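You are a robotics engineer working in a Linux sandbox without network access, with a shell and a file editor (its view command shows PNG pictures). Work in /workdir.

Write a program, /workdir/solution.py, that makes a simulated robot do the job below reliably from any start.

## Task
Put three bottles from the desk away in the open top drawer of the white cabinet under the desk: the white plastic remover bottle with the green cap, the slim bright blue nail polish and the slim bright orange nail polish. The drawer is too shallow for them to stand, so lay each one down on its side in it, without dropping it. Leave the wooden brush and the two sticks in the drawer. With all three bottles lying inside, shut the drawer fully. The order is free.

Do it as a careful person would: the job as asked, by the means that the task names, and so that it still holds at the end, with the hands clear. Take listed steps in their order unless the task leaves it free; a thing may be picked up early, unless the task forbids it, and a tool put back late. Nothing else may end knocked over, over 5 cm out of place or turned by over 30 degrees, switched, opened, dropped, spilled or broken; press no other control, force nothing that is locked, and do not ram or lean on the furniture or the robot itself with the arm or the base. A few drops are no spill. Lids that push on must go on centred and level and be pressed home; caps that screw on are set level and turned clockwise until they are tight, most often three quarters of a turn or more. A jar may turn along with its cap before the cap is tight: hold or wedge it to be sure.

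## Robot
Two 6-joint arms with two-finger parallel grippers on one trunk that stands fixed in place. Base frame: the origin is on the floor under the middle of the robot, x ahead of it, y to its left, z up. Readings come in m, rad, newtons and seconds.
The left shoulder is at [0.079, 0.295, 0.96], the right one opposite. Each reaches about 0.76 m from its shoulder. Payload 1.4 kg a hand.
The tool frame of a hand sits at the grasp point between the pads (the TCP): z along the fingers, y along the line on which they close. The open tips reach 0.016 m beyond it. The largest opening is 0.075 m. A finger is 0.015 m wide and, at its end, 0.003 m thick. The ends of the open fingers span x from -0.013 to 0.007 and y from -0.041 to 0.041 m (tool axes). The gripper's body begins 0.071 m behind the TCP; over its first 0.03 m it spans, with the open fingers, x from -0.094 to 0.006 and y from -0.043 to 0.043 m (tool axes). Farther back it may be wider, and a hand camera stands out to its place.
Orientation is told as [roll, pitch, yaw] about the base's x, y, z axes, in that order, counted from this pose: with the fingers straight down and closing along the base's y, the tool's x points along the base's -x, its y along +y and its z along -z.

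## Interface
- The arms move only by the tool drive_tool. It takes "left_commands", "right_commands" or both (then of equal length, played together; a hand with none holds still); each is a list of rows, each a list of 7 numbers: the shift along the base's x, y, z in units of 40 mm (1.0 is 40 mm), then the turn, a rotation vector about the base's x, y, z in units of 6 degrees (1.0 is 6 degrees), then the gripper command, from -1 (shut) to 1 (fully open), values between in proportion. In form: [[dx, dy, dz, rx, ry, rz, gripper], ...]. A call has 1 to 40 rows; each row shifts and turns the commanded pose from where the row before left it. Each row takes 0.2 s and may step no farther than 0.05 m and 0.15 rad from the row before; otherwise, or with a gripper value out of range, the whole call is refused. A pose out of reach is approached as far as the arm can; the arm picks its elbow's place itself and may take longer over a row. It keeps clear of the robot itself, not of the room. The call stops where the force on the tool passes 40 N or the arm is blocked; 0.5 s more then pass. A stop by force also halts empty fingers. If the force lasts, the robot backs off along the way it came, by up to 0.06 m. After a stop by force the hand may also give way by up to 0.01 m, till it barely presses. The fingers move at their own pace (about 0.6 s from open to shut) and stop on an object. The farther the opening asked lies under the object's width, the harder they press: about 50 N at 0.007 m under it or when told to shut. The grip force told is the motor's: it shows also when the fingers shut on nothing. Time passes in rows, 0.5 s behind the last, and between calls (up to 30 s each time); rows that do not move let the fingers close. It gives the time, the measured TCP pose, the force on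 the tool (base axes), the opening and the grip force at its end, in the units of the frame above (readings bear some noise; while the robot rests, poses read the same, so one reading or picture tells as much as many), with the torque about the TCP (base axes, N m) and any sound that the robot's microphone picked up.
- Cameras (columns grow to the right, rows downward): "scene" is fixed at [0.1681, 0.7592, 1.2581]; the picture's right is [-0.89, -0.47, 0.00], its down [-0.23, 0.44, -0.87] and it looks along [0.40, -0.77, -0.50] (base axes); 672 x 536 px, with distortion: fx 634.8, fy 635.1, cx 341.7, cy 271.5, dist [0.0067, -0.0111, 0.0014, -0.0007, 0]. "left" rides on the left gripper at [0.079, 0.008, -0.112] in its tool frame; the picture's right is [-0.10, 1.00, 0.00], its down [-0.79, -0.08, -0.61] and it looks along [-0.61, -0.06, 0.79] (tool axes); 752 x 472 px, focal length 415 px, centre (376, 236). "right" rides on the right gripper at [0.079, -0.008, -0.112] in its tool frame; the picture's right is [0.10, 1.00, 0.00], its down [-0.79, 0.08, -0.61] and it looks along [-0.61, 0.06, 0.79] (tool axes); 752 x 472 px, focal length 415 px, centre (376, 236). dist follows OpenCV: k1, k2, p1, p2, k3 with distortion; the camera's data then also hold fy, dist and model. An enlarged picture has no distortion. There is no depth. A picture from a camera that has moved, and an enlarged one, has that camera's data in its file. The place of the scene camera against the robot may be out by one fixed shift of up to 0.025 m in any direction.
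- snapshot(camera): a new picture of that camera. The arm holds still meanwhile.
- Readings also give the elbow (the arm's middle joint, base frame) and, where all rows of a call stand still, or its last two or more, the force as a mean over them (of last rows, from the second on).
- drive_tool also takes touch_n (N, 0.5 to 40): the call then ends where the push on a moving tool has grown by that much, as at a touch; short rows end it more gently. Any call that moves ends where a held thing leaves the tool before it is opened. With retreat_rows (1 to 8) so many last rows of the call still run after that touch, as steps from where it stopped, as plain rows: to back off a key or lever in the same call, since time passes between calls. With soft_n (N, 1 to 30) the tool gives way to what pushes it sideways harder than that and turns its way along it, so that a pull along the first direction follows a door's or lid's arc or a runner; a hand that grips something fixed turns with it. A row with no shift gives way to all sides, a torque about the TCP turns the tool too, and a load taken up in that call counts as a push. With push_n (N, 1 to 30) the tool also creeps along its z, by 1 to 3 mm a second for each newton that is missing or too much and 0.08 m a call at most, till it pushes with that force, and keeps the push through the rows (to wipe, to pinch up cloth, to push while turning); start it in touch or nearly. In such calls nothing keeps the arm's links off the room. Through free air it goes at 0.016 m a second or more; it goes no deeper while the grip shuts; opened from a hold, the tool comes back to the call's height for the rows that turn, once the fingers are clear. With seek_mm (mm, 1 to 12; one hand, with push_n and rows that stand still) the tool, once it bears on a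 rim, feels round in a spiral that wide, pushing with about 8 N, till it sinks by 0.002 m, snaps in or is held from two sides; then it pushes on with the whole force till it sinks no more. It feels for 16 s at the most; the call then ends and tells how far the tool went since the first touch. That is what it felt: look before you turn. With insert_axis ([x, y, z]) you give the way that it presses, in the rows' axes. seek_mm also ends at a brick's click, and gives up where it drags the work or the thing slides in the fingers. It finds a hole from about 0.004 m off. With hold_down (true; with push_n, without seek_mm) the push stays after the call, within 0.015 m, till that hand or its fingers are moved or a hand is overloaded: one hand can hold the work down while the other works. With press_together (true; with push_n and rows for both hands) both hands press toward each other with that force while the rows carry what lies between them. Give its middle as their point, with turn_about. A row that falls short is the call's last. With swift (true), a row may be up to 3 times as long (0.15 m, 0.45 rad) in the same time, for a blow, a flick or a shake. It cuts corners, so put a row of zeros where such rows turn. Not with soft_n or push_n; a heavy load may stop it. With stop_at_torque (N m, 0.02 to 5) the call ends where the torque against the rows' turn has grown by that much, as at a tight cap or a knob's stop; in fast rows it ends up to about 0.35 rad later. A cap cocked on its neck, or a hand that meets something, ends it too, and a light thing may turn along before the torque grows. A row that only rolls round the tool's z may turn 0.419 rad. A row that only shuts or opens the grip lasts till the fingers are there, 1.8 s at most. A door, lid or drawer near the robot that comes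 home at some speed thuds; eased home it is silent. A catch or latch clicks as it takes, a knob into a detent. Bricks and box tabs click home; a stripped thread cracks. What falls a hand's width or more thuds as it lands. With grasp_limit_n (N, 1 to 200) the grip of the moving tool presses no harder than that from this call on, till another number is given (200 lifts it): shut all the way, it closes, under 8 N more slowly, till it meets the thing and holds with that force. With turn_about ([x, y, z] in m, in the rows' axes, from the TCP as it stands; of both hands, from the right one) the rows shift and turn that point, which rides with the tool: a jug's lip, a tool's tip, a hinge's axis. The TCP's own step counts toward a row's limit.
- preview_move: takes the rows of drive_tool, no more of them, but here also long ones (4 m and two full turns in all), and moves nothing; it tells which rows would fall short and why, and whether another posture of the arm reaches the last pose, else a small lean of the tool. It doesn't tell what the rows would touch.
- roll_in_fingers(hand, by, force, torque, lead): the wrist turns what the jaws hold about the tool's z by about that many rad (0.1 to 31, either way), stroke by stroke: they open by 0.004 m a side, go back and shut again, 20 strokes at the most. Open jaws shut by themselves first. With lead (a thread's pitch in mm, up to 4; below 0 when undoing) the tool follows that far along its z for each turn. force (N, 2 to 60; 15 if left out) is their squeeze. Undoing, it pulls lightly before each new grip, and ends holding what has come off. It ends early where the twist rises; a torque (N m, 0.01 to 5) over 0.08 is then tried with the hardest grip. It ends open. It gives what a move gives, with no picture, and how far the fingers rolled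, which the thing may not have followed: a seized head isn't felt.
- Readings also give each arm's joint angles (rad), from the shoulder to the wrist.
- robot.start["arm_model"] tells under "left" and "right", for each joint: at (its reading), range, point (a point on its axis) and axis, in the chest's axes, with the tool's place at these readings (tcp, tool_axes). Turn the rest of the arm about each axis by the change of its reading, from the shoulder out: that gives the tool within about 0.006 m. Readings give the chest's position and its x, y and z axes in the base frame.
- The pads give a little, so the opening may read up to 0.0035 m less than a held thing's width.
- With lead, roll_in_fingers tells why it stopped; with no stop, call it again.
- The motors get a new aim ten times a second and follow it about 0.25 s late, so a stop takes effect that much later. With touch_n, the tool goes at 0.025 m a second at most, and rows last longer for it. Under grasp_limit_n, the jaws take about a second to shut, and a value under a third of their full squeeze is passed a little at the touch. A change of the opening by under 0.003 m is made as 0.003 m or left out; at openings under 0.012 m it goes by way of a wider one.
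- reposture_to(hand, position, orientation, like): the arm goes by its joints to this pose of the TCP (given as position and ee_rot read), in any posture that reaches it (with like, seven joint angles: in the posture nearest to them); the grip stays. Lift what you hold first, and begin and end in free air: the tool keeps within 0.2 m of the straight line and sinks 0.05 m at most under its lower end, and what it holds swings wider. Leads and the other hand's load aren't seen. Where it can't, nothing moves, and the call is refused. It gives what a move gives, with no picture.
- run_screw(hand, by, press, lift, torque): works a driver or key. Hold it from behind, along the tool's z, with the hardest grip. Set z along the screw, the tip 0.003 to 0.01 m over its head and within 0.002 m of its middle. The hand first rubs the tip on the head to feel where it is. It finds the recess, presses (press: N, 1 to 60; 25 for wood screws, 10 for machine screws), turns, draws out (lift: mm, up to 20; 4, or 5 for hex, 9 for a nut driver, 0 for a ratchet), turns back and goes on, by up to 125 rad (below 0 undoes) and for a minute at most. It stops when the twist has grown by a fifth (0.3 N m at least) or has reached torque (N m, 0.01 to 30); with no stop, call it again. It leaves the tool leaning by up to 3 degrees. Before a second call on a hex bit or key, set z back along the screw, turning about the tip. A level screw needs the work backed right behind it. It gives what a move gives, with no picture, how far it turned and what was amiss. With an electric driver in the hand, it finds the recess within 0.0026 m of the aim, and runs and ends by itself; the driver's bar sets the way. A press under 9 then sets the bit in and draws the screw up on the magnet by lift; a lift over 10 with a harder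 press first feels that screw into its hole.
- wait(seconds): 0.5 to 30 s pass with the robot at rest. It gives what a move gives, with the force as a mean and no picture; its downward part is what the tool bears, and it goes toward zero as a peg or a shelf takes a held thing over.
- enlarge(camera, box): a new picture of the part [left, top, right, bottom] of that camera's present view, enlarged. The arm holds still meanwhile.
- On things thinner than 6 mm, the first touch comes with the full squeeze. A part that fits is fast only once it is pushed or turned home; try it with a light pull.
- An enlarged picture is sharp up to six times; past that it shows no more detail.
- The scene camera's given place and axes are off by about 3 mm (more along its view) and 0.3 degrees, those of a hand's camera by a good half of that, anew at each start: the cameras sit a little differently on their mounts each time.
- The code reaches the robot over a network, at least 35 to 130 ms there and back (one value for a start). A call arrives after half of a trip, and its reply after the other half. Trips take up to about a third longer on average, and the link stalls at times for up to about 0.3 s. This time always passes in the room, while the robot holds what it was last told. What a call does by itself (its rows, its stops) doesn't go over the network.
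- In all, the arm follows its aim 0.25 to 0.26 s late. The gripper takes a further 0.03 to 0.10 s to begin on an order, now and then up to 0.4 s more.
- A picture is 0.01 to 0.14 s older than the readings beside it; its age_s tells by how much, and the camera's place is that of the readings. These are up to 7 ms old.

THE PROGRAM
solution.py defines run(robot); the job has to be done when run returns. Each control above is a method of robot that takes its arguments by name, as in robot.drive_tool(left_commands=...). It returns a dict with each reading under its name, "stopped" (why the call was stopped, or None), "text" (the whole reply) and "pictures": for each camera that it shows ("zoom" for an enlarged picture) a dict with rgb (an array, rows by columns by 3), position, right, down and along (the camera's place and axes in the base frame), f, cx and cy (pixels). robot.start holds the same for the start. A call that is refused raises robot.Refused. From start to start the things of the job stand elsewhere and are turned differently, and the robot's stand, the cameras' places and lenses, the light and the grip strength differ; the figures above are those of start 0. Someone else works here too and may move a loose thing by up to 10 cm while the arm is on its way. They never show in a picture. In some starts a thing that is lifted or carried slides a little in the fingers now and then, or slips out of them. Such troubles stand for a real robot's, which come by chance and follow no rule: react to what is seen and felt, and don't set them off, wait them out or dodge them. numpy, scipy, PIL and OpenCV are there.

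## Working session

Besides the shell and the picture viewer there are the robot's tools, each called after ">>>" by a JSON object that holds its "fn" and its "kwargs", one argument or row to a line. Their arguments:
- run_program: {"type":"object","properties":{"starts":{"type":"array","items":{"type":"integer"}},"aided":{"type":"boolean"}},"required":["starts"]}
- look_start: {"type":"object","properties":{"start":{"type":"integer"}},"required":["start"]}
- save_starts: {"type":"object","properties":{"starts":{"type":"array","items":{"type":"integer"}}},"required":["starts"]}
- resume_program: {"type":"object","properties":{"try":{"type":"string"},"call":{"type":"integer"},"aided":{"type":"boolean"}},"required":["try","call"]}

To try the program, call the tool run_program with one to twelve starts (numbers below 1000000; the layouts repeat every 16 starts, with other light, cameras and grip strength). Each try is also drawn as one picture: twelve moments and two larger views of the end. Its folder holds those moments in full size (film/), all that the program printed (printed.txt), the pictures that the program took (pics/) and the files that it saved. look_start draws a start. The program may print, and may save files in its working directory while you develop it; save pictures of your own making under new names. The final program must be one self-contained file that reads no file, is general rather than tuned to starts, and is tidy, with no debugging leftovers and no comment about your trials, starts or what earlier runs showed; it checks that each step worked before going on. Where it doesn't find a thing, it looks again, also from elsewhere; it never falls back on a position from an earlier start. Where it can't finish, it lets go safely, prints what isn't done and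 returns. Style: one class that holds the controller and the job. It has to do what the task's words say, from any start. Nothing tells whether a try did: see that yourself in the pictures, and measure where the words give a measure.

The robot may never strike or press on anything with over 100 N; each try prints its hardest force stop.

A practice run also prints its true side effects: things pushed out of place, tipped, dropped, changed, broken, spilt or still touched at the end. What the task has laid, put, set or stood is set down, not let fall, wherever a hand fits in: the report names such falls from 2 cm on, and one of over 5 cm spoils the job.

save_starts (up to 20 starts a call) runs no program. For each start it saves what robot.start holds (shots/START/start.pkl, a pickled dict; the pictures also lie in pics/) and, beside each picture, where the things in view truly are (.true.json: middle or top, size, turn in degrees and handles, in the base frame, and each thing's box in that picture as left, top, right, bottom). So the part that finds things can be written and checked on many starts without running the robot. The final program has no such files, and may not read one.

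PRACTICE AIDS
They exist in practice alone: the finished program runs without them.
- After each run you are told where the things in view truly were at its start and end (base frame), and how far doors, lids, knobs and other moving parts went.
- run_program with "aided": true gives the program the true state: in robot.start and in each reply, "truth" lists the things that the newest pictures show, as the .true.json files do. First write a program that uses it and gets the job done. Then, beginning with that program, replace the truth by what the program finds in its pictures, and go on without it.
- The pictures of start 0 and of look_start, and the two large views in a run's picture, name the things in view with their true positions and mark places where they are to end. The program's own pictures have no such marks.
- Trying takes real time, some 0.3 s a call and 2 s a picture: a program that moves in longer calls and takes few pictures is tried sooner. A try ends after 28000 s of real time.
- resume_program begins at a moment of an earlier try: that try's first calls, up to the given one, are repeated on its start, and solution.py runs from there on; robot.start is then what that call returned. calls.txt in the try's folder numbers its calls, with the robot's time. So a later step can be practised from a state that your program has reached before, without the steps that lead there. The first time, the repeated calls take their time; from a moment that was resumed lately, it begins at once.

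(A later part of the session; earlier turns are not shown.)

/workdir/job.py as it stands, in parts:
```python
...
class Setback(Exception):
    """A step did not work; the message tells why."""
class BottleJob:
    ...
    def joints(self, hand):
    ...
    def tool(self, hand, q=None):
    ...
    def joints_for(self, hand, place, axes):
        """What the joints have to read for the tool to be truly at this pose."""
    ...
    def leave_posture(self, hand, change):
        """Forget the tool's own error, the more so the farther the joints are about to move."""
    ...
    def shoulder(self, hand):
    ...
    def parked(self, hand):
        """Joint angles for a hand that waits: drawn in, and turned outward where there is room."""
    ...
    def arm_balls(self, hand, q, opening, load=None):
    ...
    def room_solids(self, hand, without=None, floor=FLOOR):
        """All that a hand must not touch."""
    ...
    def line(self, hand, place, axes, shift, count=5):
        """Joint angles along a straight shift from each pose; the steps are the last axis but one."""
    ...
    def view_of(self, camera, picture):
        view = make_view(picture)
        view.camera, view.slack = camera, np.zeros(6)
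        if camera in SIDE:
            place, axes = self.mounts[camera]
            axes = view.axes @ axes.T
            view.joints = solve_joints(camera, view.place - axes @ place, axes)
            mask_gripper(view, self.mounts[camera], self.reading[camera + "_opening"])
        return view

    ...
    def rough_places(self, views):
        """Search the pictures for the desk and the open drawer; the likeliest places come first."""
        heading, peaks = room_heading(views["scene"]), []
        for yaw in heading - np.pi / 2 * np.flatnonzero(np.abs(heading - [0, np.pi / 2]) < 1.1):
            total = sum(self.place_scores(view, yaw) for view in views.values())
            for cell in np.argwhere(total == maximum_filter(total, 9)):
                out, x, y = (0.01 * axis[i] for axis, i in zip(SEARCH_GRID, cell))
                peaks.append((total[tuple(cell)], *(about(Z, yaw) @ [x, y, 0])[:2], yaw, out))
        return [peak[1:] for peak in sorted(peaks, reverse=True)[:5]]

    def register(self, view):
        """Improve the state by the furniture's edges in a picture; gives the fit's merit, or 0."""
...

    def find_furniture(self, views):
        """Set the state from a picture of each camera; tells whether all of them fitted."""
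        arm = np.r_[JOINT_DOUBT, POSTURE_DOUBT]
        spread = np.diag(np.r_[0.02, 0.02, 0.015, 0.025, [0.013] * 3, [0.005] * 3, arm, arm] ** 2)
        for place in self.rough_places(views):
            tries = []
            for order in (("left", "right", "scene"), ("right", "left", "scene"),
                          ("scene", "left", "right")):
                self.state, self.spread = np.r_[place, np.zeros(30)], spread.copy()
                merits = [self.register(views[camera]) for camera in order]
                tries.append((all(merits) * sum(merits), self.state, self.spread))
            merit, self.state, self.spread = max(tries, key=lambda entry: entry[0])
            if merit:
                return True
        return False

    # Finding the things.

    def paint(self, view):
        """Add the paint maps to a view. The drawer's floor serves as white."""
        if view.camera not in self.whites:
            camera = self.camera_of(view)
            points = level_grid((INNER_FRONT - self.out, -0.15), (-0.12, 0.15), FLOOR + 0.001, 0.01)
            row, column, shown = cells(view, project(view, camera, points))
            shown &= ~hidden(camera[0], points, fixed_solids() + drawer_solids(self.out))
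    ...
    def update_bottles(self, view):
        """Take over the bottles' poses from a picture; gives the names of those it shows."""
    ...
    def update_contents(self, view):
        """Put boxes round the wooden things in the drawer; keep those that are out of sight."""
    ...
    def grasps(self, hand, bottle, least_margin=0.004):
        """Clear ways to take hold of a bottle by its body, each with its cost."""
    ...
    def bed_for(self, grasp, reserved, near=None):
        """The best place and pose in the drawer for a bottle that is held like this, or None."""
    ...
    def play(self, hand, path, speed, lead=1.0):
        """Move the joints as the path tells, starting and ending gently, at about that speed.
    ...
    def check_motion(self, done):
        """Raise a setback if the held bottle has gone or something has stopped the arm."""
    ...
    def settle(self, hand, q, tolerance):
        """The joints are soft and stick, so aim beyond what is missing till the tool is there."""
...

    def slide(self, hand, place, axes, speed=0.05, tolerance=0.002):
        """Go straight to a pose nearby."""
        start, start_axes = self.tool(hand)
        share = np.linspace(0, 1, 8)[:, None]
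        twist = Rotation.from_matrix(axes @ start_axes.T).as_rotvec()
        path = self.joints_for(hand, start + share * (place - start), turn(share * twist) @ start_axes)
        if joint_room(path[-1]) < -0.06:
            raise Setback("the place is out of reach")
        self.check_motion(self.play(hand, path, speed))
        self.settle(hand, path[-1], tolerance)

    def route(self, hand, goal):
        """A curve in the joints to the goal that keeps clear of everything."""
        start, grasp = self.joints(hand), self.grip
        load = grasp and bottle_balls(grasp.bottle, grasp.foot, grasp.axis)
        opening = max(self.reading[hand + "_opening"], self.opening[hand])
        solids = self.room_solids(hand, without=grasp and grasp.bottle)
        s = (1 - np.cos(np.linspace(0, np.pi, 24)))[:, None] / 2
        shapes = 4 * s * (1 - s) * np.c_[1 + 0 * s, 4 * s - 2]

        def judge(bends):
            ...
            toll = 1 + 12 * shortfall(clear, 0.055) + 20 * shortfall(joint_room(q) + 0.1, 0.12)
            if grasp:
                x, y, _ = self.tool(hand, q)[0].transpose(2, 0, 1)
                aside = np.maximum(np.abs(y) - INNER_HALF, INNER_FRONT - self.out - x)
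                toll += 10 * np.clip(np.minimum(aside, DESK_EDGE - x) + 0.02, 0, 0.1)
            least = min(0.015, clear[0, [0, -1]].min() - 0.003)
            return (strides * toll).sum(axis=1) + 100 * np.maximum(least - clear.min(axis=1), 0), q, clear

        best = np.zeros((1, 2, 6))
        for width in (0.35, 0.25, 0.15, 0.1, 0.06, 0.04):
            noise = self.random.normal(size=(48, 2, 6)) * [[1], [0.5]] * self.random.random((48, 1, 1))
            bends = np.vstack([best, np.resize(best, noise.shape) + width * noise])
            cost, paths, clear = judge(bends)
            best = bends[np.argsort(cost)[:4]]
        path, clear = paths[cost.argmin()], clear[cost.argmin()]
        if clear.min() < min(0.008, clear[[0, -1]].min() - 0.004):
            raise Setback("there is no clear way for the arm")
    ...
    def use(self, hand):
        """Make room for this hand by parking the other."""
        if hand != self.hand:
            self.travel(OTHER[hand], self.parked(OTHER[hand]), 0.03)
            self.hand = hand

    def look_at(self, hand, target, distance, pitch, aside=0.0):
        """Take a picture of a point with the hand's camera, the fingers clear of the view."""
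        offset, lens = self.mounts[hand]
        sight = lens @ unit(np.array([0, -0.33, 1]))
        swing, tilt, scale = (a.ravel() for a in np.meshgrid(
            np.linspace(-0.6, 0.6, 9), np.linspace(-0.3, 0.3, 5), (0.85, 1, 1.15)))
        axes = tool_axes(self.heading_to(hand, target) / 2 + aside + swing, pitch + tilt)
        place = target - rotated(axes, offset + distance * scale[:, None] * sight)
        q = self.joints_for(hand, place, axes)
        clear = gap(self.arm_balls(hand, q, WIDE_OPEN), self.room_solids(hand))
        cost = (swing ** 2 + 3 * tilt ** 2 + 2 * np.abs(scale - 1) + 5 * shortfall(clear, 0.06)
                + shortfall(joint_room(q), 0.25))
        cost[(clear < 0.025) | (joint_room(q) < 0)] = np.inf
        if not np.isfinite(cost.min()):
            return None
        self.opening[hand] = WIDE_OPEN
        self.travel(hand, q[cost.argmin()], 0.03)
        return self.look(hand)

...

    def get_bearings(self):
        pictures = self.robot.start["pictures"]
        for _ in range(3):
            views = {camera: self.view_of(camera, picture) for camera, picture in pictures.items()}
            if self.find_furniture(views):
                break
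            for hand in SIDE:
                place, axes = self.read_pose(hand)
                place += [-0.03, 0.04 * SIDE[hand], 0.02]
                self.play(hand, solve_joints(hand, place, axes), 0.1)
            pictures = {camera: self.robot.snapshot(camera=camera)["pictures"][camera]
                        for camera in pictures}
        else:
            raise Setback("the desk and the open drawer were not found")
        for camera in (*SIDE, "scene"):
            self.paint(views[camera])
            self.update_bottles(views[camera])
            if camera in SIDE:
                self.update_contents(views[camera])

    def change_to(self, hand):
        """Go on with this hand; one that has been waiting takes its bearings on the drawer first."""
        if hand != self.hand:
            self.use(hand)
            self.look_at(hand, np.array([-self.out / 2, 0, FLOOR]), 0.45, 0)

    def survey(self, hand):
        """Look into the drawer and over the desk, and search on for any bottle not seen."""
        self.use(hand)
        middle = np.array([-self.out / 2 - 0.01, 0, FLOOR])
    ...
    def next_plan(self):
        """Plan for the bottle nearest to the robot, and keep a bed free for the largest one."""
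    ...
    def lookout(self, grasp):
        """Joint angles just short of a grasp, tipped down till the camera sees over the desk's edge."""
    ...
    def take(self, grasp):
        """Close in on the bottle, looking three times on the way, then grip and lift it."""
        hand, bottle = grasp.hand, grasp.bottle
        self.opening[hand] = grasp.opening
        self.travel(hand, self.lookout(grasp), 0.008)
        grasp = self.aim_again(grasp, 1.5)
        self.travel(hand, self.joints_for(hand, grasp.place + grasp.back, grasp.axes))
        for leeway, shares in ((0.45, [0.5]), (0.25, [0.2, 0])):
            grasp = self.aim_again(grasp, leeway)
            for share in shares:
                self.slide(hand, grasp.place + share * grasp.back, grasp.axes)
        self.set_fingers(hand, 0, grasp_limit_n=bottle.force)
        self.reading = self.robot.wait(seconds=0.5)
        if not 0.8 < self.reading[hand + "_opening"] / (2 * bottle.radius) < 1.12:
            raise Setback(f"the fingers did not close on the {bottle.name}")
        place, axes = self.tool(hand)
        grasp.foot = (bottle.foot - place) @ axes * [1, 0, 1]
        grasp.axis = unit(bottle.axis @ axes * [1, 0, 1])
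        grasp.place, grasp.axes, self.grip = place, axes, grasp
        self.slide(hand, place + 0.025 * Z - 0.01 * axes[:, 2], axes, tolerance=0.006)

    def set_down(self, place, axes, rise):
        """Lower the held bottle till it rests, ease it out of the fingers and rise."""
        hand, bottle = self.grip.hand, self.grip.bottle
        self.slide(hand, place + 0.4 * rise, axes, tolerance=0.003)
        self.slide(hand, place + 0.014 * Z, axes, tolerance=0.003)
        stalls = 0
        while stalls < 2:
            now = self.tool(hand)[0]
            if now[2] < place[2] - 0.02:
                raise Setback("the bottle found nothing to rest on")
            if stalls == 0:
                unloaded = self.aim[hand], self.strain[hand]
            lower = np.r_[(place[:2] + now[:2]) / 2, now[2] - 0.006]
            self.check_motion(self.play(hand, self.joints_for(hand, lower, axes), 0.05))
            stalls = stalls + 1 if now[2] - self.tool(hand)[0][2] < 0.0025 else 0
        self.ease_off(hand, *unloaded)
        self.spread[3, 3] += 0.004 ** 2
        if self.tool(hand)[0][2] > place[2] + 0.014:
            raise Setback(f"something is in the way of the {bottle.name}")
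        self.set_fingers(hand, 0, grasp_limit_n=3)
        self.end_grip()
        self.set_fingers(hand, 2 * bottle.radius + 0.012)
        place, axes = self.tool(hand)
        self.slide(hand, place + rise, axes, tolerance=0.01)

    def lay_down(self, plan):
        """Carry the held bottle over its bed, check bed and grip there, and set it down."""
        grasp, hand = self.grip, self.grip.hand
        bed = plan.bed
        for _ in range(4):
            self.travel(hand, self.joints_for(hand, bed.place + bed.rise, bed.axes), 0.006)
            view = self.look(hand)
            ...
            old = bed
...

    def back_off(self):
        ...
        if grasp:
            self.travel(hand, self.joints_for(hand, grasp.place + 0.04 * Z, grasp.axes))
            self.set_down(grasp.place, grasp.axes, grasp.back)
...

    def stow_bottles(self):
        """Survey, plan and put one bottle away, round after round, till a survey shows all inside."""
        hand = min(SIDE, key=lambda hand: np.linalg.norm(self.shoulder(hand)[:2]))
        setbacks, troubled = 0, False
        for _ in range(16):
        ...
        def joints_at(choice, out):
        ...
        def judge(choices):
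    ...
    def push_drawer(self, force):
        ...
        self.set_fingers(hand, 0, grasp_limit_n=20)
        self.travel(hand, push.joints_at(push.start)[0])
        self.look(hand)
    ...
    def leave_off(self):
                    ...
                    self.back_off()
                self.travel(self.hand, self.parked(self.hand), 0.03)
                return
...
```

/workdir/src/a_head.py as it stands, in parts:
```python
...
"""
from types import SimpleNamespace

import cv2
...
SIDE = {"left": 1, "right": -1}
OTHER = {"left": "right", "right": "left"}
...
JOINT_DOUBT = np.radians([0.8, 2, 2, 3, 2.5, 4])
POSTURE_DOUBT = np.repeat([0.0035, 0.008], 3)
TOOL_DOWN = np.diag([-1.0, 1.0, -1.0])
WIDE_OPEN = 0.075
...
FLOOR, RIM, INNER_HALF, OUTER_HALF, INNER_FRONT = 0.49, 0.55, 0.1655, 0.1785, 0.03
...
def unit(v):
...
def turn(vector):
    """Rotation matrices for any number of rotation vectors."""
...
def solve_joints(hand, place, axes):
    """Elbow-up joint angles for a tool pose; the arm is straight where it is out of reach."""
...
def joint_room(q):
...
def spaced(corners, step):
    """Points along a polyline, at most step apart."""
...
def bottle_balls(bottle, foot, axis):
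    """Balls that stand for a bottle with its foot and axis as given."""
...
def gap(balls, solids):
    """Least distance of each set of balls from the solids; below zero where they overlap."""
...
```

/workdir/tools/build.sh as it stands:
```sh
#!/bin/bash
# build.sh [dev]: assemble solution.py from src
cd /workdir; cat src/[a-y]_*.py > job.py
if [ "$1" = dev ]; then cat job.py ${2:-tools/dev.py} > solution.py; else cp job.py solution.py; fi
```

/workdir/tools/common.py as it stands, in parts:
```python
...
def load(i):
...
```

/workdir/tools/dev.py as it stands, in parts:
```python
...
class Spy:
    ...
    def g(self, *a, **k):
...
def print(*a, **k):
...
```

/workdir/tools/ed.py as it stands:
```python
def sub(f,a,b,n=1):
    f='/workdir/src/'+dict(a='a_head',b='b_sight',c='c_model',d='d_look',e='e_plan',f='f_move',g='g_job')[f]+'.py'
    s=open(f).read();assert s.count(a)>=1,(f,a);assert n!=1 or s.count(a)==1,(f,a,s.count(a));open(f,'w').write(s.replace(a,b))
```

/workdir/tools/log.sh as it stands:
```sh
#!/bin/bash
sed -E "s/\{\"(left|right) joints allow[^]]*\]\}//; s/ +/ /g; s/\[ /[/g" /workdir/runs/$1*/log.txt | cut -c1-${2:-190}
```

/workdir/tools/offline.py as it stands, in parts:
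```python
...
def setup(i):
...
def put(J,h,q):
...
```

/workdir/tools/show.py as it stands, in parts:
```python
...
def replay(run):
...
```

```bash
cd /workdir && tools/log.sh 017_start777769 200 | grep -vE "contents|oran|blue [CO]|remo [CO]" | grep -B14 -A32 PRINT | cut -c1-185; cd tools; python - <<'E'
from offline import *
o=[]
for i in range(16):
    J=setup(i);J.planning=True
    o.append([round(1000*float(gap(J.arm_balls(h,J.parked(h),WIDE_OPEN),J.room_solids(h)))) for h in SIDE])
print(o)
E
```

```text
 #87 t257 l n9 d [-18.1 17.4 -25.5] at [92.2 68.6 839.8] F [0.5, 0.2, 1.1] op 75.0 g0.0 
 LOOK left pic18 (4.3s) merit 0 None out 299.8 tool moved [0. 0. 0.]
 slide to [127.3 57.4 836.6]
 #89 t261 l n7 d [35.8 -17.9 -1.6] at [126.9 56.4 836.1] F [-9.1, 3.5, 2.1] op 75.0 g0.0 
 LOOK left pic19 (4.9s) merit 0 None out 299.8 tool moved [0. 0. 0.]
 slide to [148.3 48.5 830.7]
 #91 t265 l n6 d [21.1 -6.9 -5.7] at [148.5 49.6 831.3] F [-9.5, 2.6, 2.0] op 75.0 g0.1 
 slide to [162.4 44.9 826.9]
 #92 t266 l n5 d [12.9 -5.7 -4.6] at [162. 44.2 827.4] F [-11.2, 3.8, 3.2] op 75.0 g0.0 
 #93 t270 l n2 d [0. 0. 0.] at [162.4 42.1 826.6] F [11.8, -1.8, 0.4] op 44.5 g16.1 {'grasp_limit_n': 20} 
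 slide to [153.2 44.7 853.8]
 #95 t272 l n6 d [-7.3 1.9 42.8] at [145. 45.3 828.5] F [11.6, -2.8, -4.0] op 44.5 g15.8 
 #96 t274 l n5 d [9.6 5.1 32. ] at [153.7 46.7 854.3] F [13.0, -3.3, -5.9] op 44.5 g16.2 
LAY_DOWN real 730s
PRINT Trying again: there is no clear way for the arm.
BACK_OFF real 734s
 route left (3.0s) to [162.6 42.3 866.2] q [-15. 82. 29. -8. 1. 4.] clear [47. 48. 49. 51. 53. 55. 57. 58. 59.]
 #97 t277 l n4 d [4.3 -9.4 -9.3] at [163.1 41.7 870.5] F [4.4, -1.2, -2.4] op 44.5 g16.0 
 #98 t278 l n4 d [-0.7 2. -7.4] at [160.7 42.8 861.3] F [-8.0, 2.1, -0.2] op 44.5 g16.5 
 #99 t280 l n4 d [3.8 0.5 11.6] at [164. 43. 868.5] F [-7.7, 1.3, 0.6] op 44.5 g16.2 
SET_DOWN real 746s
 slide to [134.5 49.5 834. ]
 #100 t282 l n8 d [-28.7 3.8 -22.8] at [133.9 47.5 828.9] F [9.6, -2.0, -5.4] op 44.5 g16.1 
 #101 t284 l n4 d [1.4 5.8 5.2] at [134.7 50.4 836.1] F [6.7, -2.2, -5.1] op 44.5 g15.9 
 slide to [162.6 42.3 840.2]
 #102 t285 l n6 d [25.5 -10.9 -10.5] at [164. 42. 847.7] F [-14.6, 3.7, 2.1] op 44.5 g16.5 
 #103 t287 l n4 d [-1.2 -0. -7.6] at [162.8 42.7 842.3] F [-0.2, -1.2, -0.5] op 44.5 g16.3 
 #104 t288 l n4 d [1.1 0.2 -3.1] at [162.9 43. 836.6] F [6.2, -1.7, -0.9] op 44.5 g15.8 
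 #105 t290 l n4 d [-0.4 -1.1 -6. ] at [163.3 42.5 831. ] F [-1.9, 0.3, 0.5] op 44.5 g16.1 
 #106 t291 l n4 d [-0.3 0.1 -6. ] at [163.3 41.4 828.3] F [-2.3, 0.3, 0.3] op 44.5 g16.1 
 #107 t292 l n4 d [0.2 2.5 -6. ] at [164.4 42.6 826.7] F [-1.5, 0.5, 0.7] op 44.5 g15.9 
 #108 t294 l n4 d [-2.5 -2. -8.9] at [165.4 42.1 827.4] F [-7.9, 2.2, 2.6] op 44.5 g16.1 
 #109 t295 l n3 d [2.3 -0.5 15. ] at [166.3 40.8 827.4] F [12.5, -3.4, -4.0] op 44.5 g16.9 
 #110 t296 l n2 d [0. 0. 0.] at [166.2 40.5 827.4] F [10.7, -2.8, -3.8] op 45.8 g7.2 {'grasp_limit_n': 3} 
 #111 t297 l n2 d [0. 0. 0.] at [165.8 40.7 827.8] F [2.5, -0.6, -1.6] op 59.9 g0.1 
 slide to [95.6 58.5 847.2]
 #112 t300 l n11 d [-70.8 18.4 30. ] at [94.5 56.8 854.2] F [10.8, -2.5, -3.1] op 59.9 g0.1 
SURVEY real 778s
 route left (0.9s) to [-242.5 31.3 849.2] q [-30. 38. 84. 56. 1. -12.] clear [41. 46. 67. 89. 88. 108. 155. 160. 159.]
 #113 t305 l n18 d [-338.2 -27.1 -26.3] at [-243.5 32.6 850.1] F [-2.3, 1.2, -0.1] op 74.9 g0.0 
 LOOK left pic20 (5.4s) merit 42 hits 294 share 0.82 prior 0.0 out 299.8 tool moved [-0.1 0.7 0.5]
 LOOK scene pic21 (4.9s) merit 28 hits 413 share 0.72 prior 0.0 out 299.8 tool moved 
PLAN (2s) remover bottle left cost 11.59 slant 80 foot [81.8 -0. 25.6] op 0.075 gm 7 | bed [-64.6 34. ] hd -124 tilt 0 lean 21 m 20 fall 0 place [-77.5 22.2 524.2]
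TAKE real 809s
 route left (1.7s) to [101. 50.1 861.8] q [-15. 64. 55. -2. 1. 3.] clear [159. 169. 144. 104. 96. 99. 66. 50. 47.]
 #116 t320 l n17 d [348.2 16.8 23.5] at [103.2 48.1 869.6] F [-12.6, 3.1, 0.8] op 74.9 g0.0 
 #117 t322 l n4 d [-5.8 5.9 -15.8] at [100.6 51.3 860.7] F [7.4, -2.4, 0.6] op 74.9 g0.0 
[[122, 72], [122, 75], [122, 122], [122, 75], [122, 122], [122, 122], [122, 122], [122, 75], [122, 122], [122, 75], [122, 122], [122, 75], [122, 61], [122, 75], [122, 122], [122, 122]]
```

```bash
cd /workdir/tools && export OMP_NUM_THREADS=1 OPENBLAS_NUM_THREADS=1 && cat > routes.py <<'E'
from offline import *
import pickle,os
def legs(i):
    f=f'/tmp/legs{i}.pkl'
    if os.path.exists(f):return pickle.load(open(f,'rb'))
    J=setup(i);L=[]
    for h in SIDE:put(J,h,J.parked(h))
    for _ in range(3):
        p=J.next_plan();L.append(pickle.dumps((J.bottles,p)))
        b=p.grasp.bottle;b.foot=p.bed.foot.copy();b.foot[2]=FLOOR+b.radius;b.axis=unit(p.bed.axis*[1,1,0]);J.hand=p.grasp.hand
    pickle.dump(L,open(f,'wb'));return L
for i in map(int,sys.argv[1:]):
    o=[];t=0
    for leg in legs(i):
        J=setup(i);J.bottles,p=pickle.loads(leg);g=p.grasp;h=g.hand
        for k in SIDE:put(J,k,J.parked(k))
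        put(J,h,J.joints_for(h,g.place+.025*Z-.01*g.axes[:,2],g.axes));J.grip=g;J.opening[h]=0;J.reading[h+'_opening']=2*g.bottle.radius
        goal=J.joints_for(h,p.bed.place+p.bed.rise,p.bed.axes);r=[]
        for seed in range(5):
            J.random=np.random.default_rng(seed);t0=time.time()
            try:
                q=spaced(J.route(h,goal),.02);c=gap(J.arm_balls(h,q,2*g.bottle.radius,bottle_balls(g.bottle,g.foot,g.axis)),J.room_solids(h,without=g.bottle));r.append(f'{c.min()*1000:.0f}')
            except Setback:r.append('X')
            t+=time.time()-t0
        o.append(f"{g.bottle.name[0]}[{c[0]*1000:.0f},{c[-1]*1000:.0f}] "+' '.join(r))
    print(i,' | '.join(o),round(t/15,1),flush=True)
E
(timeout 570 python routes.py 0 1 2 3 4 5 6 7 > /tmp/o1.txt & timeout 570 python routes.py 8 9 10 11 12 13 14 15 > /tmp/o2.txt; wait; cat /tmp/o1.txt /tmp/o2.txt)
```

```text
0 o[27,45] 27 27 27 27 27 | b[28,25] 25 25 25 25 25 | r[28,30] 28 28 28 28 28 0.7
1 o[25,43] 25 25 25 25 25 | b[27,55] 27 27 27 27 27 | r[28,31] 28 28 28 28 28 0.7
2 r[26,45] 26 26 26 26 26 | o[27,47] 27 27 27 27 27 | b[28,32] 28 28 28 28 28 0.7
3 o[26,45] 26 26 26 26 26 | b[27,43] 27 27 27 27 27 | r[28,32] 28 28 28 28 28 0.7
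4 o[25,42] 25 25 25 25 25 | b[26,27] 26 26 26 26 26 | r[28,55] 28 28 28 28 28 0.7
5 o[28,51] 28 28 28 28 28 | r[28,31] 28 28 28 28 28 | b[28,29] 28 28 28 28 28 0.7
6 o[27,47] 27 27 27 27 27 | b[28,30] 28 28 28 28 28 | r[27,28] 27 27 27 25 27 0.7
7 o[25,43] 25 25 25 25 25 | b[28,33] 28 28 28 28 28 | r[28,30] 28 28 28 28 28 0.8
8 o[27,46] 27 27 27 27 27 | b[28,49] 28 28 28 28 28 | r[28,31] 28 28 28 28 28 0.7
9 o[25,45] 25 25 25 25 25 | b[26,37] 26 26 26 26 26 | r[27,30] 27 27 27 27 27 0.7
10 o[26,42] 26 26 26 26 26 | b[27,37] 27 27 27 27 27 | r[28,35] 28 28 28 28 28 0.8
11 o[25,44] 25 25 25 25 25 | b[27,36] 27 27 27 27 27 | r[28,31] 28 28 28 28 28 0.7
12 o[27,32] 27 27 27 27 27 | b[28,44] 28 28 28 28 28 | r[28,38] 28 28 28 28 28 0.7
13 o[25,40] 25 25 25 25 25 | b[27,34] 27 27 27 27 27 | r[28,31] 28 28 28 28 28 0.7
14 r[27,44] 27 27 27 27 27 | o[27,42] 27 27 27 27 27 | b[28,33] 28 28 28 28 28 0.7
15 o[25,42] 25 25 25 25 25 | b[27,28] 27 26 27 27 27 | r[28,53] 28 28 28 28 28 0.7<sys>:0: UserWarning: Gimbal lock detected. Setting third angle to zero since it is not possible to uniquely determine all angles.
<sys>:0: UserWarning: Gimbal lock detected. Setting third angle to zero since it is not possible to uniquely determine all angles.
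```

```bash
cd /workdir/tools && export OMP_NUM_THREADS=1 OPENBLAS_NUM_THREADS=1 && ./log.sh 017_start777769 220 | grep -E "^PLAN" | sed -n 3p; ./log.sh 017_start777769 220 | grep -A8 "pic17 \|pic19 " | grep -E "remo|route"; python - <<'E'
from show import *
from offline import put
get,rec=replay('017_start777769');J,v,p,r=get(19);h='left';b=J.bottles[2]
jl=pickle.load(open('/workdir/runs/017_start777769/joints.pkl','rb'));q=[e for e in jl if e[-1]==96][0][4];print(np.degrees(q))
J.joints=lambda hand:q if hand==h else J.parked(hand)
g=min(J.grasps(h,b,.001),key=lambda g:g.cost);print(g.foot,np.degrees(g.slant));J.grip=g;J.opening[h]=0;J.reading[h+'_opening']=.0445
bed=J.bed_for(g,[]);print(bed.choice);goal=J.joints_for(h,bed.place+bed.rise,bed.axes);print(np.degrees(goal))
for seed in range(6):
    J.random=np.random.default_rng(seed)
    try:
        qq=J.route(h,goal);print(np.round(1000*gap(J.arm_balls(h,qq,.0445,bottle_balls(b,g.foot,g.axis)),J.room_solids(h,without=b)))[::2])
    except Setback as e:print(e)
E
```

```text
PLAN (2s) remover bottle left cost 7.60 slant 80 foot [82.7 0. 20.7] op 0.075 gm 7 | bed [-56.6 39. ] hd -122 tilt 0 lean 25 m 21 fall 0 place [-67.7 25.9 519.4]
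 remo CONF S l0.76/0.94 r1.45 s0.60 [169.9 46.8 744.4] [0 0 100]
 remo OK S l0.76/0.92 r1.45 s0.60 [168.4 47.2 744.2] [0 0 100]
 route left (3.3s) to [92.5 66. 842.5] q [-14. 62. 80. -44. 1. 4.] clear [29. 35. 49. 63. 69. 58. 38. 26. 24.]
 remo CONF S l0.69/0.95 r1.41 s0.62 [168.2 47.2 741.9] [0 0 100]
 remo OK S l0.78/0.95 r1.49 s0.50 [163.1 48. 740.9] [0 0 100]
 remo CONF S l0.71/0.97 r1.46 s0.63 [168.2 43.5 741.9] [0 0 100]
 remo OK S l0.74/0.97 r1.47 s0.60 [167.3 43.6 741.6] [0 0 100]
[-14.704  77.358  40.385 -14.719   0.678   3.784]
[0.081 0.    0.028] 75.0
[-0.06   0.041 -2.144  0.051  0.385]
[-32.258  73.915  84.881  -2.619 -11.025  93.266]
[29. 41. 64. 75. 56. 45. 59. 59. 67. 55. 42. 33.]
[ 29.  45.  83. 116. 121.  87.  47.  63.  67.  54.  43.  33.]
[29. 40. 62. 79. 72. 55. 74. 73. 67. 53. 41. 33.]
[ 29.  41.  71. 103. 114.  90.  52.  66.  79.  66.  47.  34.]
[ 29.  40.  66.  95. 108. 122. 108.  73.  56.  48.  40.  33.]
[ 29.  52.  84. 100. 119.  62.  62.  78.  87.  69.  56.  35.]
```

```bash
cd /workdir/tools && export OMP_NUM_THREADS=1 OPENBLAS_NUM_THREADS=1 && python - <<'E'
from ed import sub
def between(letter,a,b):
    import glob
    s=open(glob.glob(f'/workdir/src/{letter}_*.py')[0]).read();i=s.index(a);return s[i:s.index(b,i)]
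sub('a','from types import SimpleNamespace\n','from itertools import permutations\nfrom types import SimpleNamespace\n')
sub('d','sorted(peaks, reverse=True)[:5]]','sorted(peaks, reverse=True)[:3]]')
sub('d',between('d','    def find_furniture','    # Finding the things'),'''    def find_furniture(self, views):
        """Set the state from a picture of each camera; tells whether two or more of them fitted."""
        arm = np.r_[JOINT_DOUBT, POSTURE_DOUBT]
        doubt = np.r_[0.02, 0.02, 0.015, 0.025, [0.013] * 3, [0.005] * 3, arm, arm]

        def attempt(place, cameras):
            self.state, self.spread = np.r_[place, np.zeros(30)], np.diag(doubt ** 2)
            merits = [self.register(views[camera]) for camera in cameras]
            return SimpleNamespace(merits=merits, state=self.state, spread=self.spread)

        def best_of(attempts):
            return max(attempts, key=lambda one: sum(one.merits))

        rough = best_of(attempt(place, (*SIDE, "scene")) for place in self.rough_places(views))
        best = best_of(attempt(rough.state[:4], order) for order in permutations(views))
        self.state, self.spread = best.state, best.spread
        return np.count_nonzero(best.merits) > 1

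''')
sub('g',between('g','    def get_bearings','    def change_to'),'''    def get_bearings(self):
        """Find the furniture with all cameras, and check that by a look into the drawer."""
        pictures = self.robot.start["pictures"]
        for _ in range(4):
            views = {camera: self.view_of(camera, picture) for camera, picture in pictures.items()}
            if self.find_furniture(views):
                for camera in (*SIDE, "scene"):
                    self.paint(views[camera])
                    self.update_bottles(views[camera])
                    if camera in SIDE:
                        self.update_contents(views[camera])
                self.use(min(SIDE, key=lambda hand: np.linalg.norm(self.shoulder(hand)[:2])))
                view = self.look_into_drawer()
                if view and view.merit > 25:
                    return
                self.whites, self.contents, self.hand = {}, [], None
                for bottle in self.bottles:
                    bottle.foot = None
            for hand in SIDE:
                place = [0.29, 0.2 * SIDE[hand], 0.99] + self.random.uniform(-0.02, 0.02, 3)
                self.play(hand, solve_joints(hand, place, TOOL_DOWN), 0.1)
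            pictures = {camera: self.robot.snapshot(camera=camera)["pictures"][camera]
                        for camera in pictures}
        raise Setback("the desk and the open drawer were not found")

    def look_into_drawer(self):
        return self.look_at(self.hand, np.array([-self.out / 2 - 0.01, 0, FLOOR]), 0.5, 0)

''')
sub('g','self.look_at(hand, np.array([-self.out / 2, 0, FLOOR]), 0.45, 0)','self.look_into_drawer()')
sub('g','''        hand = min(SIDE, key=lambda hand: np.linalg.norm(self.shoulder(hand)[:2]))
        setbacks, troubled = 0, False''','''        hand, setbacks, troubled = self.hand, 0, False''')
# travel by pose
sub('f',between('f','    def slide','    def route'),'''    def reach(self, hand, place, axes):
        """Joint angles for a pose; where the arm is a little short, for one that much nearer."""
        q = self.line(hand, place, axes, 0.006 * unit(self.shoulder(hand) - place), 7)
        usable = q[joint_room(q) > -0.04]
        if not len(usable):
            raise Setback("the place is out of reach")
        return usable[0]

    def slide(self, hand, place, axes, speed=0.05, tolerance=0.002):
        """Go straight to a pose nearby."""
        goal = self.reach(hand, place, axes)
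        (start, start_axes), (place, axes) = self.tool(hand), self.tool(hand, goal)
        share = np.linspace(0, 1, 8)[1:, None]
        turns = turn(share * Rotation.from_matrix(axes @ start_axes.T).as_rotvec())
        path = self.joints_for(hand, start + share * (place - start), turns @ start_axes)
        self.check_motion(self.play(hand, path[path[:, 2] > 0], speed))
        self.settle(hand, goal, tolerance)

''')
sub('f',between('f','        best = np.zeros((1, 2, 6))','    def use'),'''        for boldness in (1, 1, 1.5, 2, 2.5):
            best = np.zeros((1, 2, 6))
            for width in (0.35, 0.25, 0.15, 0.1, 0.06, 0.04):
                noise = self.random.normal(size=(48, 2, 6)) * self.random.random((48, 1, 1))
                noise *= [[boldness * width], [boldness * width / 2]]
                bends = np.vstack([best, np.resize(best, noise.shape) + noise])
                cost, paths, clear = judge(bends)
                best = bends[np.argsort(cost)[:4]]
            path, clear = paths[cost.argmin()], clear[cost.argmin()]
            if clear[-1] > -0.005 and clear.min() > min(0.012, clear[[0, -1]].min() - 0.004):
                return path
        raise Setback("there is no clear way for the arm")

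    def travel(self, hand, place, axes, tolerance=0.004):
        """Go to a pose, round whatever is in the way."""
        self.leave_posture(hand, self.reach(hand, place, axes) - self.joints(hand))
        goal = self.reach(hand, place, axes)
        self.check_motion(self.play(hand, self.route(hand, goal), 0.1 if self.grip else 0.13))
        self.settle(hand, goal, tolerance)

    def park(self, hand):
        self.travel(hand, *self.tool(hand, self.parked(hand)), 0.03)

''')
sub('f','self.travel(OTHER[hand], self.parked(OTHER[hand]), 0.03)','self.park(OTHER[hand])')
sub('f','self.travel(hand, q[cost.argmin()], 0.03)','self.travel(hand, place[cost.argmin()], axes[cost.argmin()], 0.03)')
sub('g','self.travel(hand, self.lookout(grasp), 0.008)','self.travel(hand, *self.tool(hand, self.lookout(grasp)), 0.008)')
sub('g','self.travel(hand, self.joints_for(hand, grasp.place + grasp.back, grasp.axes))','self.travel(hand, grasp.place + grasp.back, grasp.axes)')
sub('g','self.travel(hand, self.joints_for(hand, bed.place + bed.rise, bed.axes), 0.006)','self.travel(hand, bed.place + bed.rise, bed.axes, 0.006)')
sub('g','self.travel(hand, self.joints_for(hand, grasp.place + 0.04 * Z, grasp.axes))','self.travel(hand, grasp.place + 0.04 * Z, grasp.axes)')
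sub('g','self.travel(hand, push.joints_at(push.start)[0])','self.travel(hand, *self.tool(hand, push.joints_at(push.start)[0]))')
sub('g','self.travel(self.hand, self.parked(self.hand), 0.03)','self.park(self.hand)')
sub('g','self.play(hand, self.joints_for(hand, lower, axes), 0.05)','self.play(hand, self.reach(hand, lower, axes), 0.05)')
E
grep -n "travel(" ../src/*.py | wc -l; ./build.sh dev; cat > init.py <<'E'
from offline import *
for i in map(int,sys.argv[1:]):
    T=setup(i);s=load(i)[0];J=BottleJob(SimpleNamespace(start=s));t=time.time()
    V={c:J.view_of(c,p) for c,p in s['pictures'].items()};ok=J.find_furniture(V);e=(J.state[:4]-T.state[:4])*1000
    print(i,int(ok),*(f'{x:.0f}' for x in e),'BAD' if abs(e[3])>3 or abs(e[:2]).max()>15 or not ok else '',round(time.time()-t),flush=True)
E
(python init.py 207 2407 320002 $(seq 200 206) $(seq 208 229) > /tmp/o1.txt & python init.py $(seq 230 259) 32 37 > /tmp/o2.txt; wait; cat /tmp/o1.txt /tmp/o2.txt | tr '\n' '|')
```

```text
8
Still running in the background as job /tmp/bash_jobs.1000/870f3685f64a (pid 7484).
```

```bash
cd /workdir && grep -h -A3 "^SURVEY" runs/01[347]_*/log.txt | grep -E "LOOK (left|right)" | sed -E 's/.*merit ([0-9]+).*/\1/' | sort -n | uniq -c | tr '\n' ' '
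```

```text
     12 0       3 20       1 36       7 38      12 39      22 40      17 41      12 42      12 43       1 44 
```

```bash
cd /workdir && cat > tools/jumps.py <<'E'
import pickle,glob,sys,re,numpy as np
for d in sorted(sum((glob.glob(f'/workdir/runs/{a}*') for a in sys.argv[1:]),[])):
    try:rec=pickle.load(open(d+'/rec.pkl','rb'))
    except Exception:continue
    msgs=[];last=[None]*3;held=set()
    for r in rec:
        if r['state'][3]<.25:break
        for k,(f,a) in enumerate(r['bottles']):
            if r['grip'] and r['grip'][0][:3]==('ora','blu','rem')[k]:last[k]=None;held.add(k);continue
            if f is None:continue
            m=f+a*(.04,.04,.068)[k]
            if k in held:held.discard(k);last[k]=m;continue
            if last[k] is not None and np.linalg.norm(m-last[k])>.016:msgs.append(f"p{r['n']-1} {'obr'[k]}{'S' if a[2]>.7 else 'L'} {np.round((m-last[k])*1000).astype(int)}")
            last[k]=m
    log=open(d+'/log.txt').read();num=lambda s:np.array(list(map(float,s.split())))
    for m in re.finditer(r'grip was \[([^]]*)\] \[([^]]*)\]\n.*now \[([^]]*)\] \[([^]]*)\]',log):
        df=num(m[3])-num(m[1]);da=num(m[4])-num(m[2])
        if abs(df).max()>8 or abs(da).max()>14:msgs.append(f'grip {df.round()} {da.round()}')
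    B=[num(x) for l in re.findall(r'contents (.*)',log)[2:] for x,s in re.findall(r'\[([^]]*)\]\[([^]]*)\]',l) if num(s)[2]>30 and min(num(s)[:2])>30 and max(num(s))>80]
    if B and np.ptp(B,axis=0).max()>10:msgs.append(f'brush {np.ptp(B,axis=0).round()}')
    if msgs:print(d.split('/')[-1],re.sub(' +',' ','; '.join(msgs[:7])))
E
python tools/jumps.py 013 014 017 | grep -vE "2407|320002"
```

```text
013_start13 grip [-7. -0. 10.] [ 2. 0. -7.]
013_start15 p5 rS [-10 -19 1]; p9 rS [ 7 17 -1]; p15 bL [ 25 13 -15]; p22 rL [ 8 -23 -5]; grip [-6. -1. 8.] [ 3. 0. -6.]
013_start20 p15 bL [ 13 1 -14]; grip [-8. 0. 8.] [ 2. 0. -6.]
013_start22 grip [-6. 0. 14.] [ 2. -0. -8.]
013_start8 p17 rS [-12 24 0]
013_start9 grip [-10. 0. 18.] [ 4. -0. -12.]
014_start32 brush [19. 1.]
014_start33 grip [-4. 2. 9.] [ 3. -1. -6.]
014_start34 grip [-3. -0. 8.] [ 1. 0. -5.]
014_start35 grip [-6. -2. 9.] [ 3. 1. -7.]
014_start36 grip [-7. 2. 10.] [ 2. -1. -6.]
014_start37 p25 bL [ 9 5 -14]; grip [-7. 0. 10.] [ 3. 0. -7.]
014_start38 grip [-2. -2. 10.] [ 1. 0. -5.]
014_start39 grip [-5. -1. 11.] [ 2. -0. -7.]
014_start42 grip [-9. 0. 15.] [ 4. 0. -10.]
014_start43 grip [-8. 0. 13.] [ 4. -1. -9.]
014_start44 p4 rS [-23 -12 -1]; p8 rS [23 13 1]; p9 rS [-12 -11 5]; p20 rL [-13 7 9]; grip [-6. -2. 9.] [ 3. 1. -7.]
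014_start46 grip [-1. 1. 13.] [ 1. -1. -7.]
017_start123462 grip [-4. 2. 12.] [ 1. -1. -8.]
017_start1600 p3 rS [-10 -12 6]; p8 rS [23 17 1]; p9 rS [-12 -10 -4]; p14 rS [15 12 1]; p20 rL [-2 18 4]; brush [140. 220.]
017_start250011 grip [-8. 2. 12.] [ 3. -1. -8.]
017_start3018 grip [-10. 0. 18.] [ 4. -0. -12.]
017_start565 grip [-5. 1. 10.] [ 3. -1. -7.]; brush [14. 2.]
017_start64008 grip [-7. 1. 8.] [ 2. -1. -6.]
017_start777769 grip [-7. -0. 15.] [ 2. 0. -9.]
017_start7779 grip [-5. -3. 11.] [ 3. 1. -8.]
017_start910004 grip [-8. 0. 13.] [ 3. 0. -8.]
```

```bash
cat /tmp/bash_jobs.1000/870f3685f64a/stdout | tail -1; cd /workdir; tools/log.sh 017_start565 160 | grep -E "LOOK|^[A-Z]" | awk '{printf "%s ", ($1=="LOOK")? $2 $3 ":" $(NF>12?14:12) : $1} END{print ""}' | cut -c1-900; tools/log.sh 017_start565 200 | grep contents | cut -c1-150 | head -20; tools/log.sh 017_start1600 200 | grep -E "contents" | cut -c1-190 | head
```

```text
207 1 2 -1 -5 -0  27|2407 1 6 0 1 -0  27|320002 1 9 -5 2 0  28|200 1 5 -0 2 0  29|201 1 -1 -1 -4 -0  29|202 1 8 2 3 -1  30|203 1 -8 0 -2 -1  30|204 1 -8 -4 1 -0  29|205 1 0 -1 -1 0  26|206 1 3 1 -0 -0  26|208 1 1 -0 -3 0  24|209 1 -7 -1 -0 -0  24|210 1 10 -2 2 0  24|211 1 -1 2 -0 0  24|212 1 -6 -3 -0 -1  27|213 1 6 3 -2 -0  30|214 1 1 -2 -1 0  25|215 1 4 4 3 0  23|216 1 5 -0 -1 -0  26|217 1 0 -3 -5 0  24|218 1 11 -1 -2 0  25|219 1 -7 3 -0 -0  27|220 1 -7 -4 -0 -0  27|221 1 3 -3 -1 1  25|222 1 3 4 5 0  26|223 1 1 2 0 -1  26|224 1 1 -1 1 -0  25|225 1 -8 -4 -3 -0  25|226 1 8 -4 4 -0  26|227 1 1 2 1 0  26|228 1 -2 -4 -2 0  24|229 1 7 0 -0 -1  32|230 1 -2 -2 -2 -1  29|231 1 2 -1 -2 -1  29|232 1 7 1 3 0  29|233 1 -3 -0 4 0  29|234 1 8 -1 -5 -0  27|235 1 -4 1 -3 -0  31|236 1 -5 -4 -5 -0  29|237 1 -0 -2 -5 0  29|238 1 1 -0 -0 -0  27|239 1 2 -0 1 -0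  26|240 1 4 -2 -6 -1  26|241 1 -7 -1 -2 0  25|242 1 8 -6 -1 -1  24|243 1 -3 -2 -4 -0  24|244 1 -4 -6 -1 -1  25|245 1 8 1 2 -0  29|246 1 -1 -3 -1 0  24|247 1 4 -3 -5 0  24|248 1 4 -3 -1 -0  24|249 1 -6 -3 -4 -0  26|250 1 9 -1 0 -0  25|251 1 -8 0 4 -0  29|252 1 -8 -4 1 -0  25|253 1 -2 -3 -4 -0  25|254 1 5 0 -3 0  25|255 1 2 -0 -7 -0  27|256 1 2 3 -5 -0  26|257 1 -6 -2 -0 -0  26|258 1 9 -4 -6 0  26|259 1 -1 1 -2 1  25|32 1 -0 4 -2 -0  24|37 1 9 -0 2 -1  32|SURVEY rightpic1:300.6 scenepic2:300.6 PLAN TAKE rightpic3:300.6 rightpic4:300.6 rightpic5:300.6 LAY_DOWN rightpic6:300.6 SET_DOWN SURVEY rightpic7:300.8 scenepic8:300.5 PLAN TAKE rightpic9:300.5 rightpic10:300.5 rightpic11:300.5 LAY_DOWN rightpic12:300.6 SET_DOWN SURVEY rightpic13:300.7 scenepic14:300.5 PLAN TAKE rightpic15:300.5 rightpic16:300.5 rightpic17:300.5 LAY_DOWN rightpic18:300.5 rightpic19:300.5 SET_DOWN SURVEY rightpic20:300.8 scenepic21:300.5 PUSH_DRAWER PUSH PUSH rightpic22:300.6 rightpic23:-0.7 END 
 contents [-167.9 79.1][47. 98. 36.] [-134.8 -71.4][7.6 106.8 12. ] [-170.3 -72.5][7. 102.5 12. ]
 contents [-170.3 -72.5][7. 102.5 12. ] [-167.9 79.3][39.4 108.8 36. ] [-173.5 -61.5][6.1 88.8 12. ] [-137.7 -69.3][5.5 102.4 12. ]
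 contents [-168.1 79.7][45.1 103.3 36. ] [-136.1 -70.6][7.2 108.7 12. ] [-171.5 -70.5][7. 110.7 12. ]
 contents [-168.1 79.7][45.1 103.3 36. ] [-171.5 -70.5][7. 110.7 12. ] [-137.2 -69.6][7.1 111.1 12. ] [-171.3 -82.7][7.4 82.4 12. ]
 contents [-167.8 80. ][44.9 103.6 36. ] [-135.7 -70.5][6.9 108.7 12. ] [-171.1 -70.6][6.9 106.9 12. ]
 contents [-167.8 80. ][44.9 103.6 36. ] [-135.7 -70.5][6.9 108.7 12. ] [-171.1 -70.6][6.9 106.9 12. ] [-134.6 -80.5][7.6 92.7 12. ] [-172. -71.5][7.6
 contents [-167.5 79.3][44.4 102.9 36. ] [-136. -70.6][7.2 108.7 12. ] [-171.1 -71.5][7.1 108.7 12. ]
 contents [-167.5 79.3][44.4 102.9 36. ] [-136. -70.6][7.2 108.7 12. ] [-171.1 -71.5][7.1 108.7 12. ] [-154.6 79.8][66.8 106.8 36. ]
 contents [-136. -70.6][7.2 108.7 12. ] [-171.1 -71.5][7.1 108.7 12. ] [-154.6 79.8][66.8 106.8 36. ] [-155.6 80.9][64.9 105.3 36. ]
 contents [-168. 79.8][45.3 103.3 36. ] [-135.8 -70.5][6.9 108.7 12. ] [-171.2 -70.6][6.8 106.9 12. ]
 contents [-78.6 150.5][24. 100. 36.] [-199.6 147.5][30. 106. 36.] [-165.6 32.7][43.2 96.9 36. ] [-132.3 -112.7][6.9 100.9 12. ] [-166.3 -114.6][7.1 98.7 12. ]
 contents [-132.3 -112.7][6.9 100.9 12. ] [-166.3 -114.6][7.1 98.7 12. ] [-320.6 102.5][120. 20. 36.] [-181.2 62.8][50.2 113.4 36. ] [-315.6 -61.5][196. 30. 36.] [-142.3 -93.2][6.8 106.8 12.
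 contents [-132.3 -112.7][6.9 100.9 12. ] [-320.6 102.5][120. 20. 36.] [-315.6 -61.5][196. 30. 36.] [-186.4 142.5][40. 160. 36.] [-166.5 22.9][45.1 96.9 36. ] [-305.4 -68.5][102. 38. 36.] [-
 contents [-132.3 -112.7][6.9 100.9 12. ] [-320.6 102.5][120. 20. 36.] [-315.6 -61.5][196. 30. 36.] [-186.4 142.5][40. 160. 36.] [-166.5 22.9][45.1 96.9 36. ] [-308.4 -144.5][38. 48. 36.] [-
 contents [-132.3 -112.7][6.9 100.9 12. ] [-320.6 102.5][120. 20. 36.] [-315.6 -61.5][196. 30. 36.] [-186.4 142.5][40. 160. 36.] [-308.4 -144.5][38. 48. 36.] [-86.3 136.9][28.8 8.4 12. ] [-2
 contents [-132.3 -112.7][6.9 100.9 12. ] [-320.6 102.5][120. 20. 36.] [-315.6 -61.5][196. 30. 36.] [-186.4 142.5][40. 160. 36.] [-308.4 -144.5][38. 48. 36.] [-86.3 136.9][28.8 8.4 12. ] [-1
 contents [-132.3 -112.7][6.9 100.9 12. ] [-320.6 102.5][120. 20. 36.] [-315.6 -61.5][196. 30. 36.] [-186.4 142.5][40. 160. 36.] [-308.4 -144.5][38. 48. 36.] [-86.3 136.9][28.8 8.4 12. ] [-1
 contents [-132.3 -112.7][6.9 100.9 12. ] [-320.6 102.5][120. 20. 36.] [-315.6 -61.5][196. 30. 36.] [-186.4 142.5][40. 160. 36.] [-308.4 -144.5][38. 48. 36.] [-86.3 136.9][28.8 8.4 12. ] [-1
 contents [-132.3 -112.7][6.9 100.9 12. ] [-320.6 102.5][120. 20. 36.] [-315.6 -61.5][196. 30. 36.] [-186.4 142.5][40. 160. 36.] [-308.4 -144.5][38. 48. 36.] [-86.3 136.9][28.8 8.4 12. ] [-1
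```

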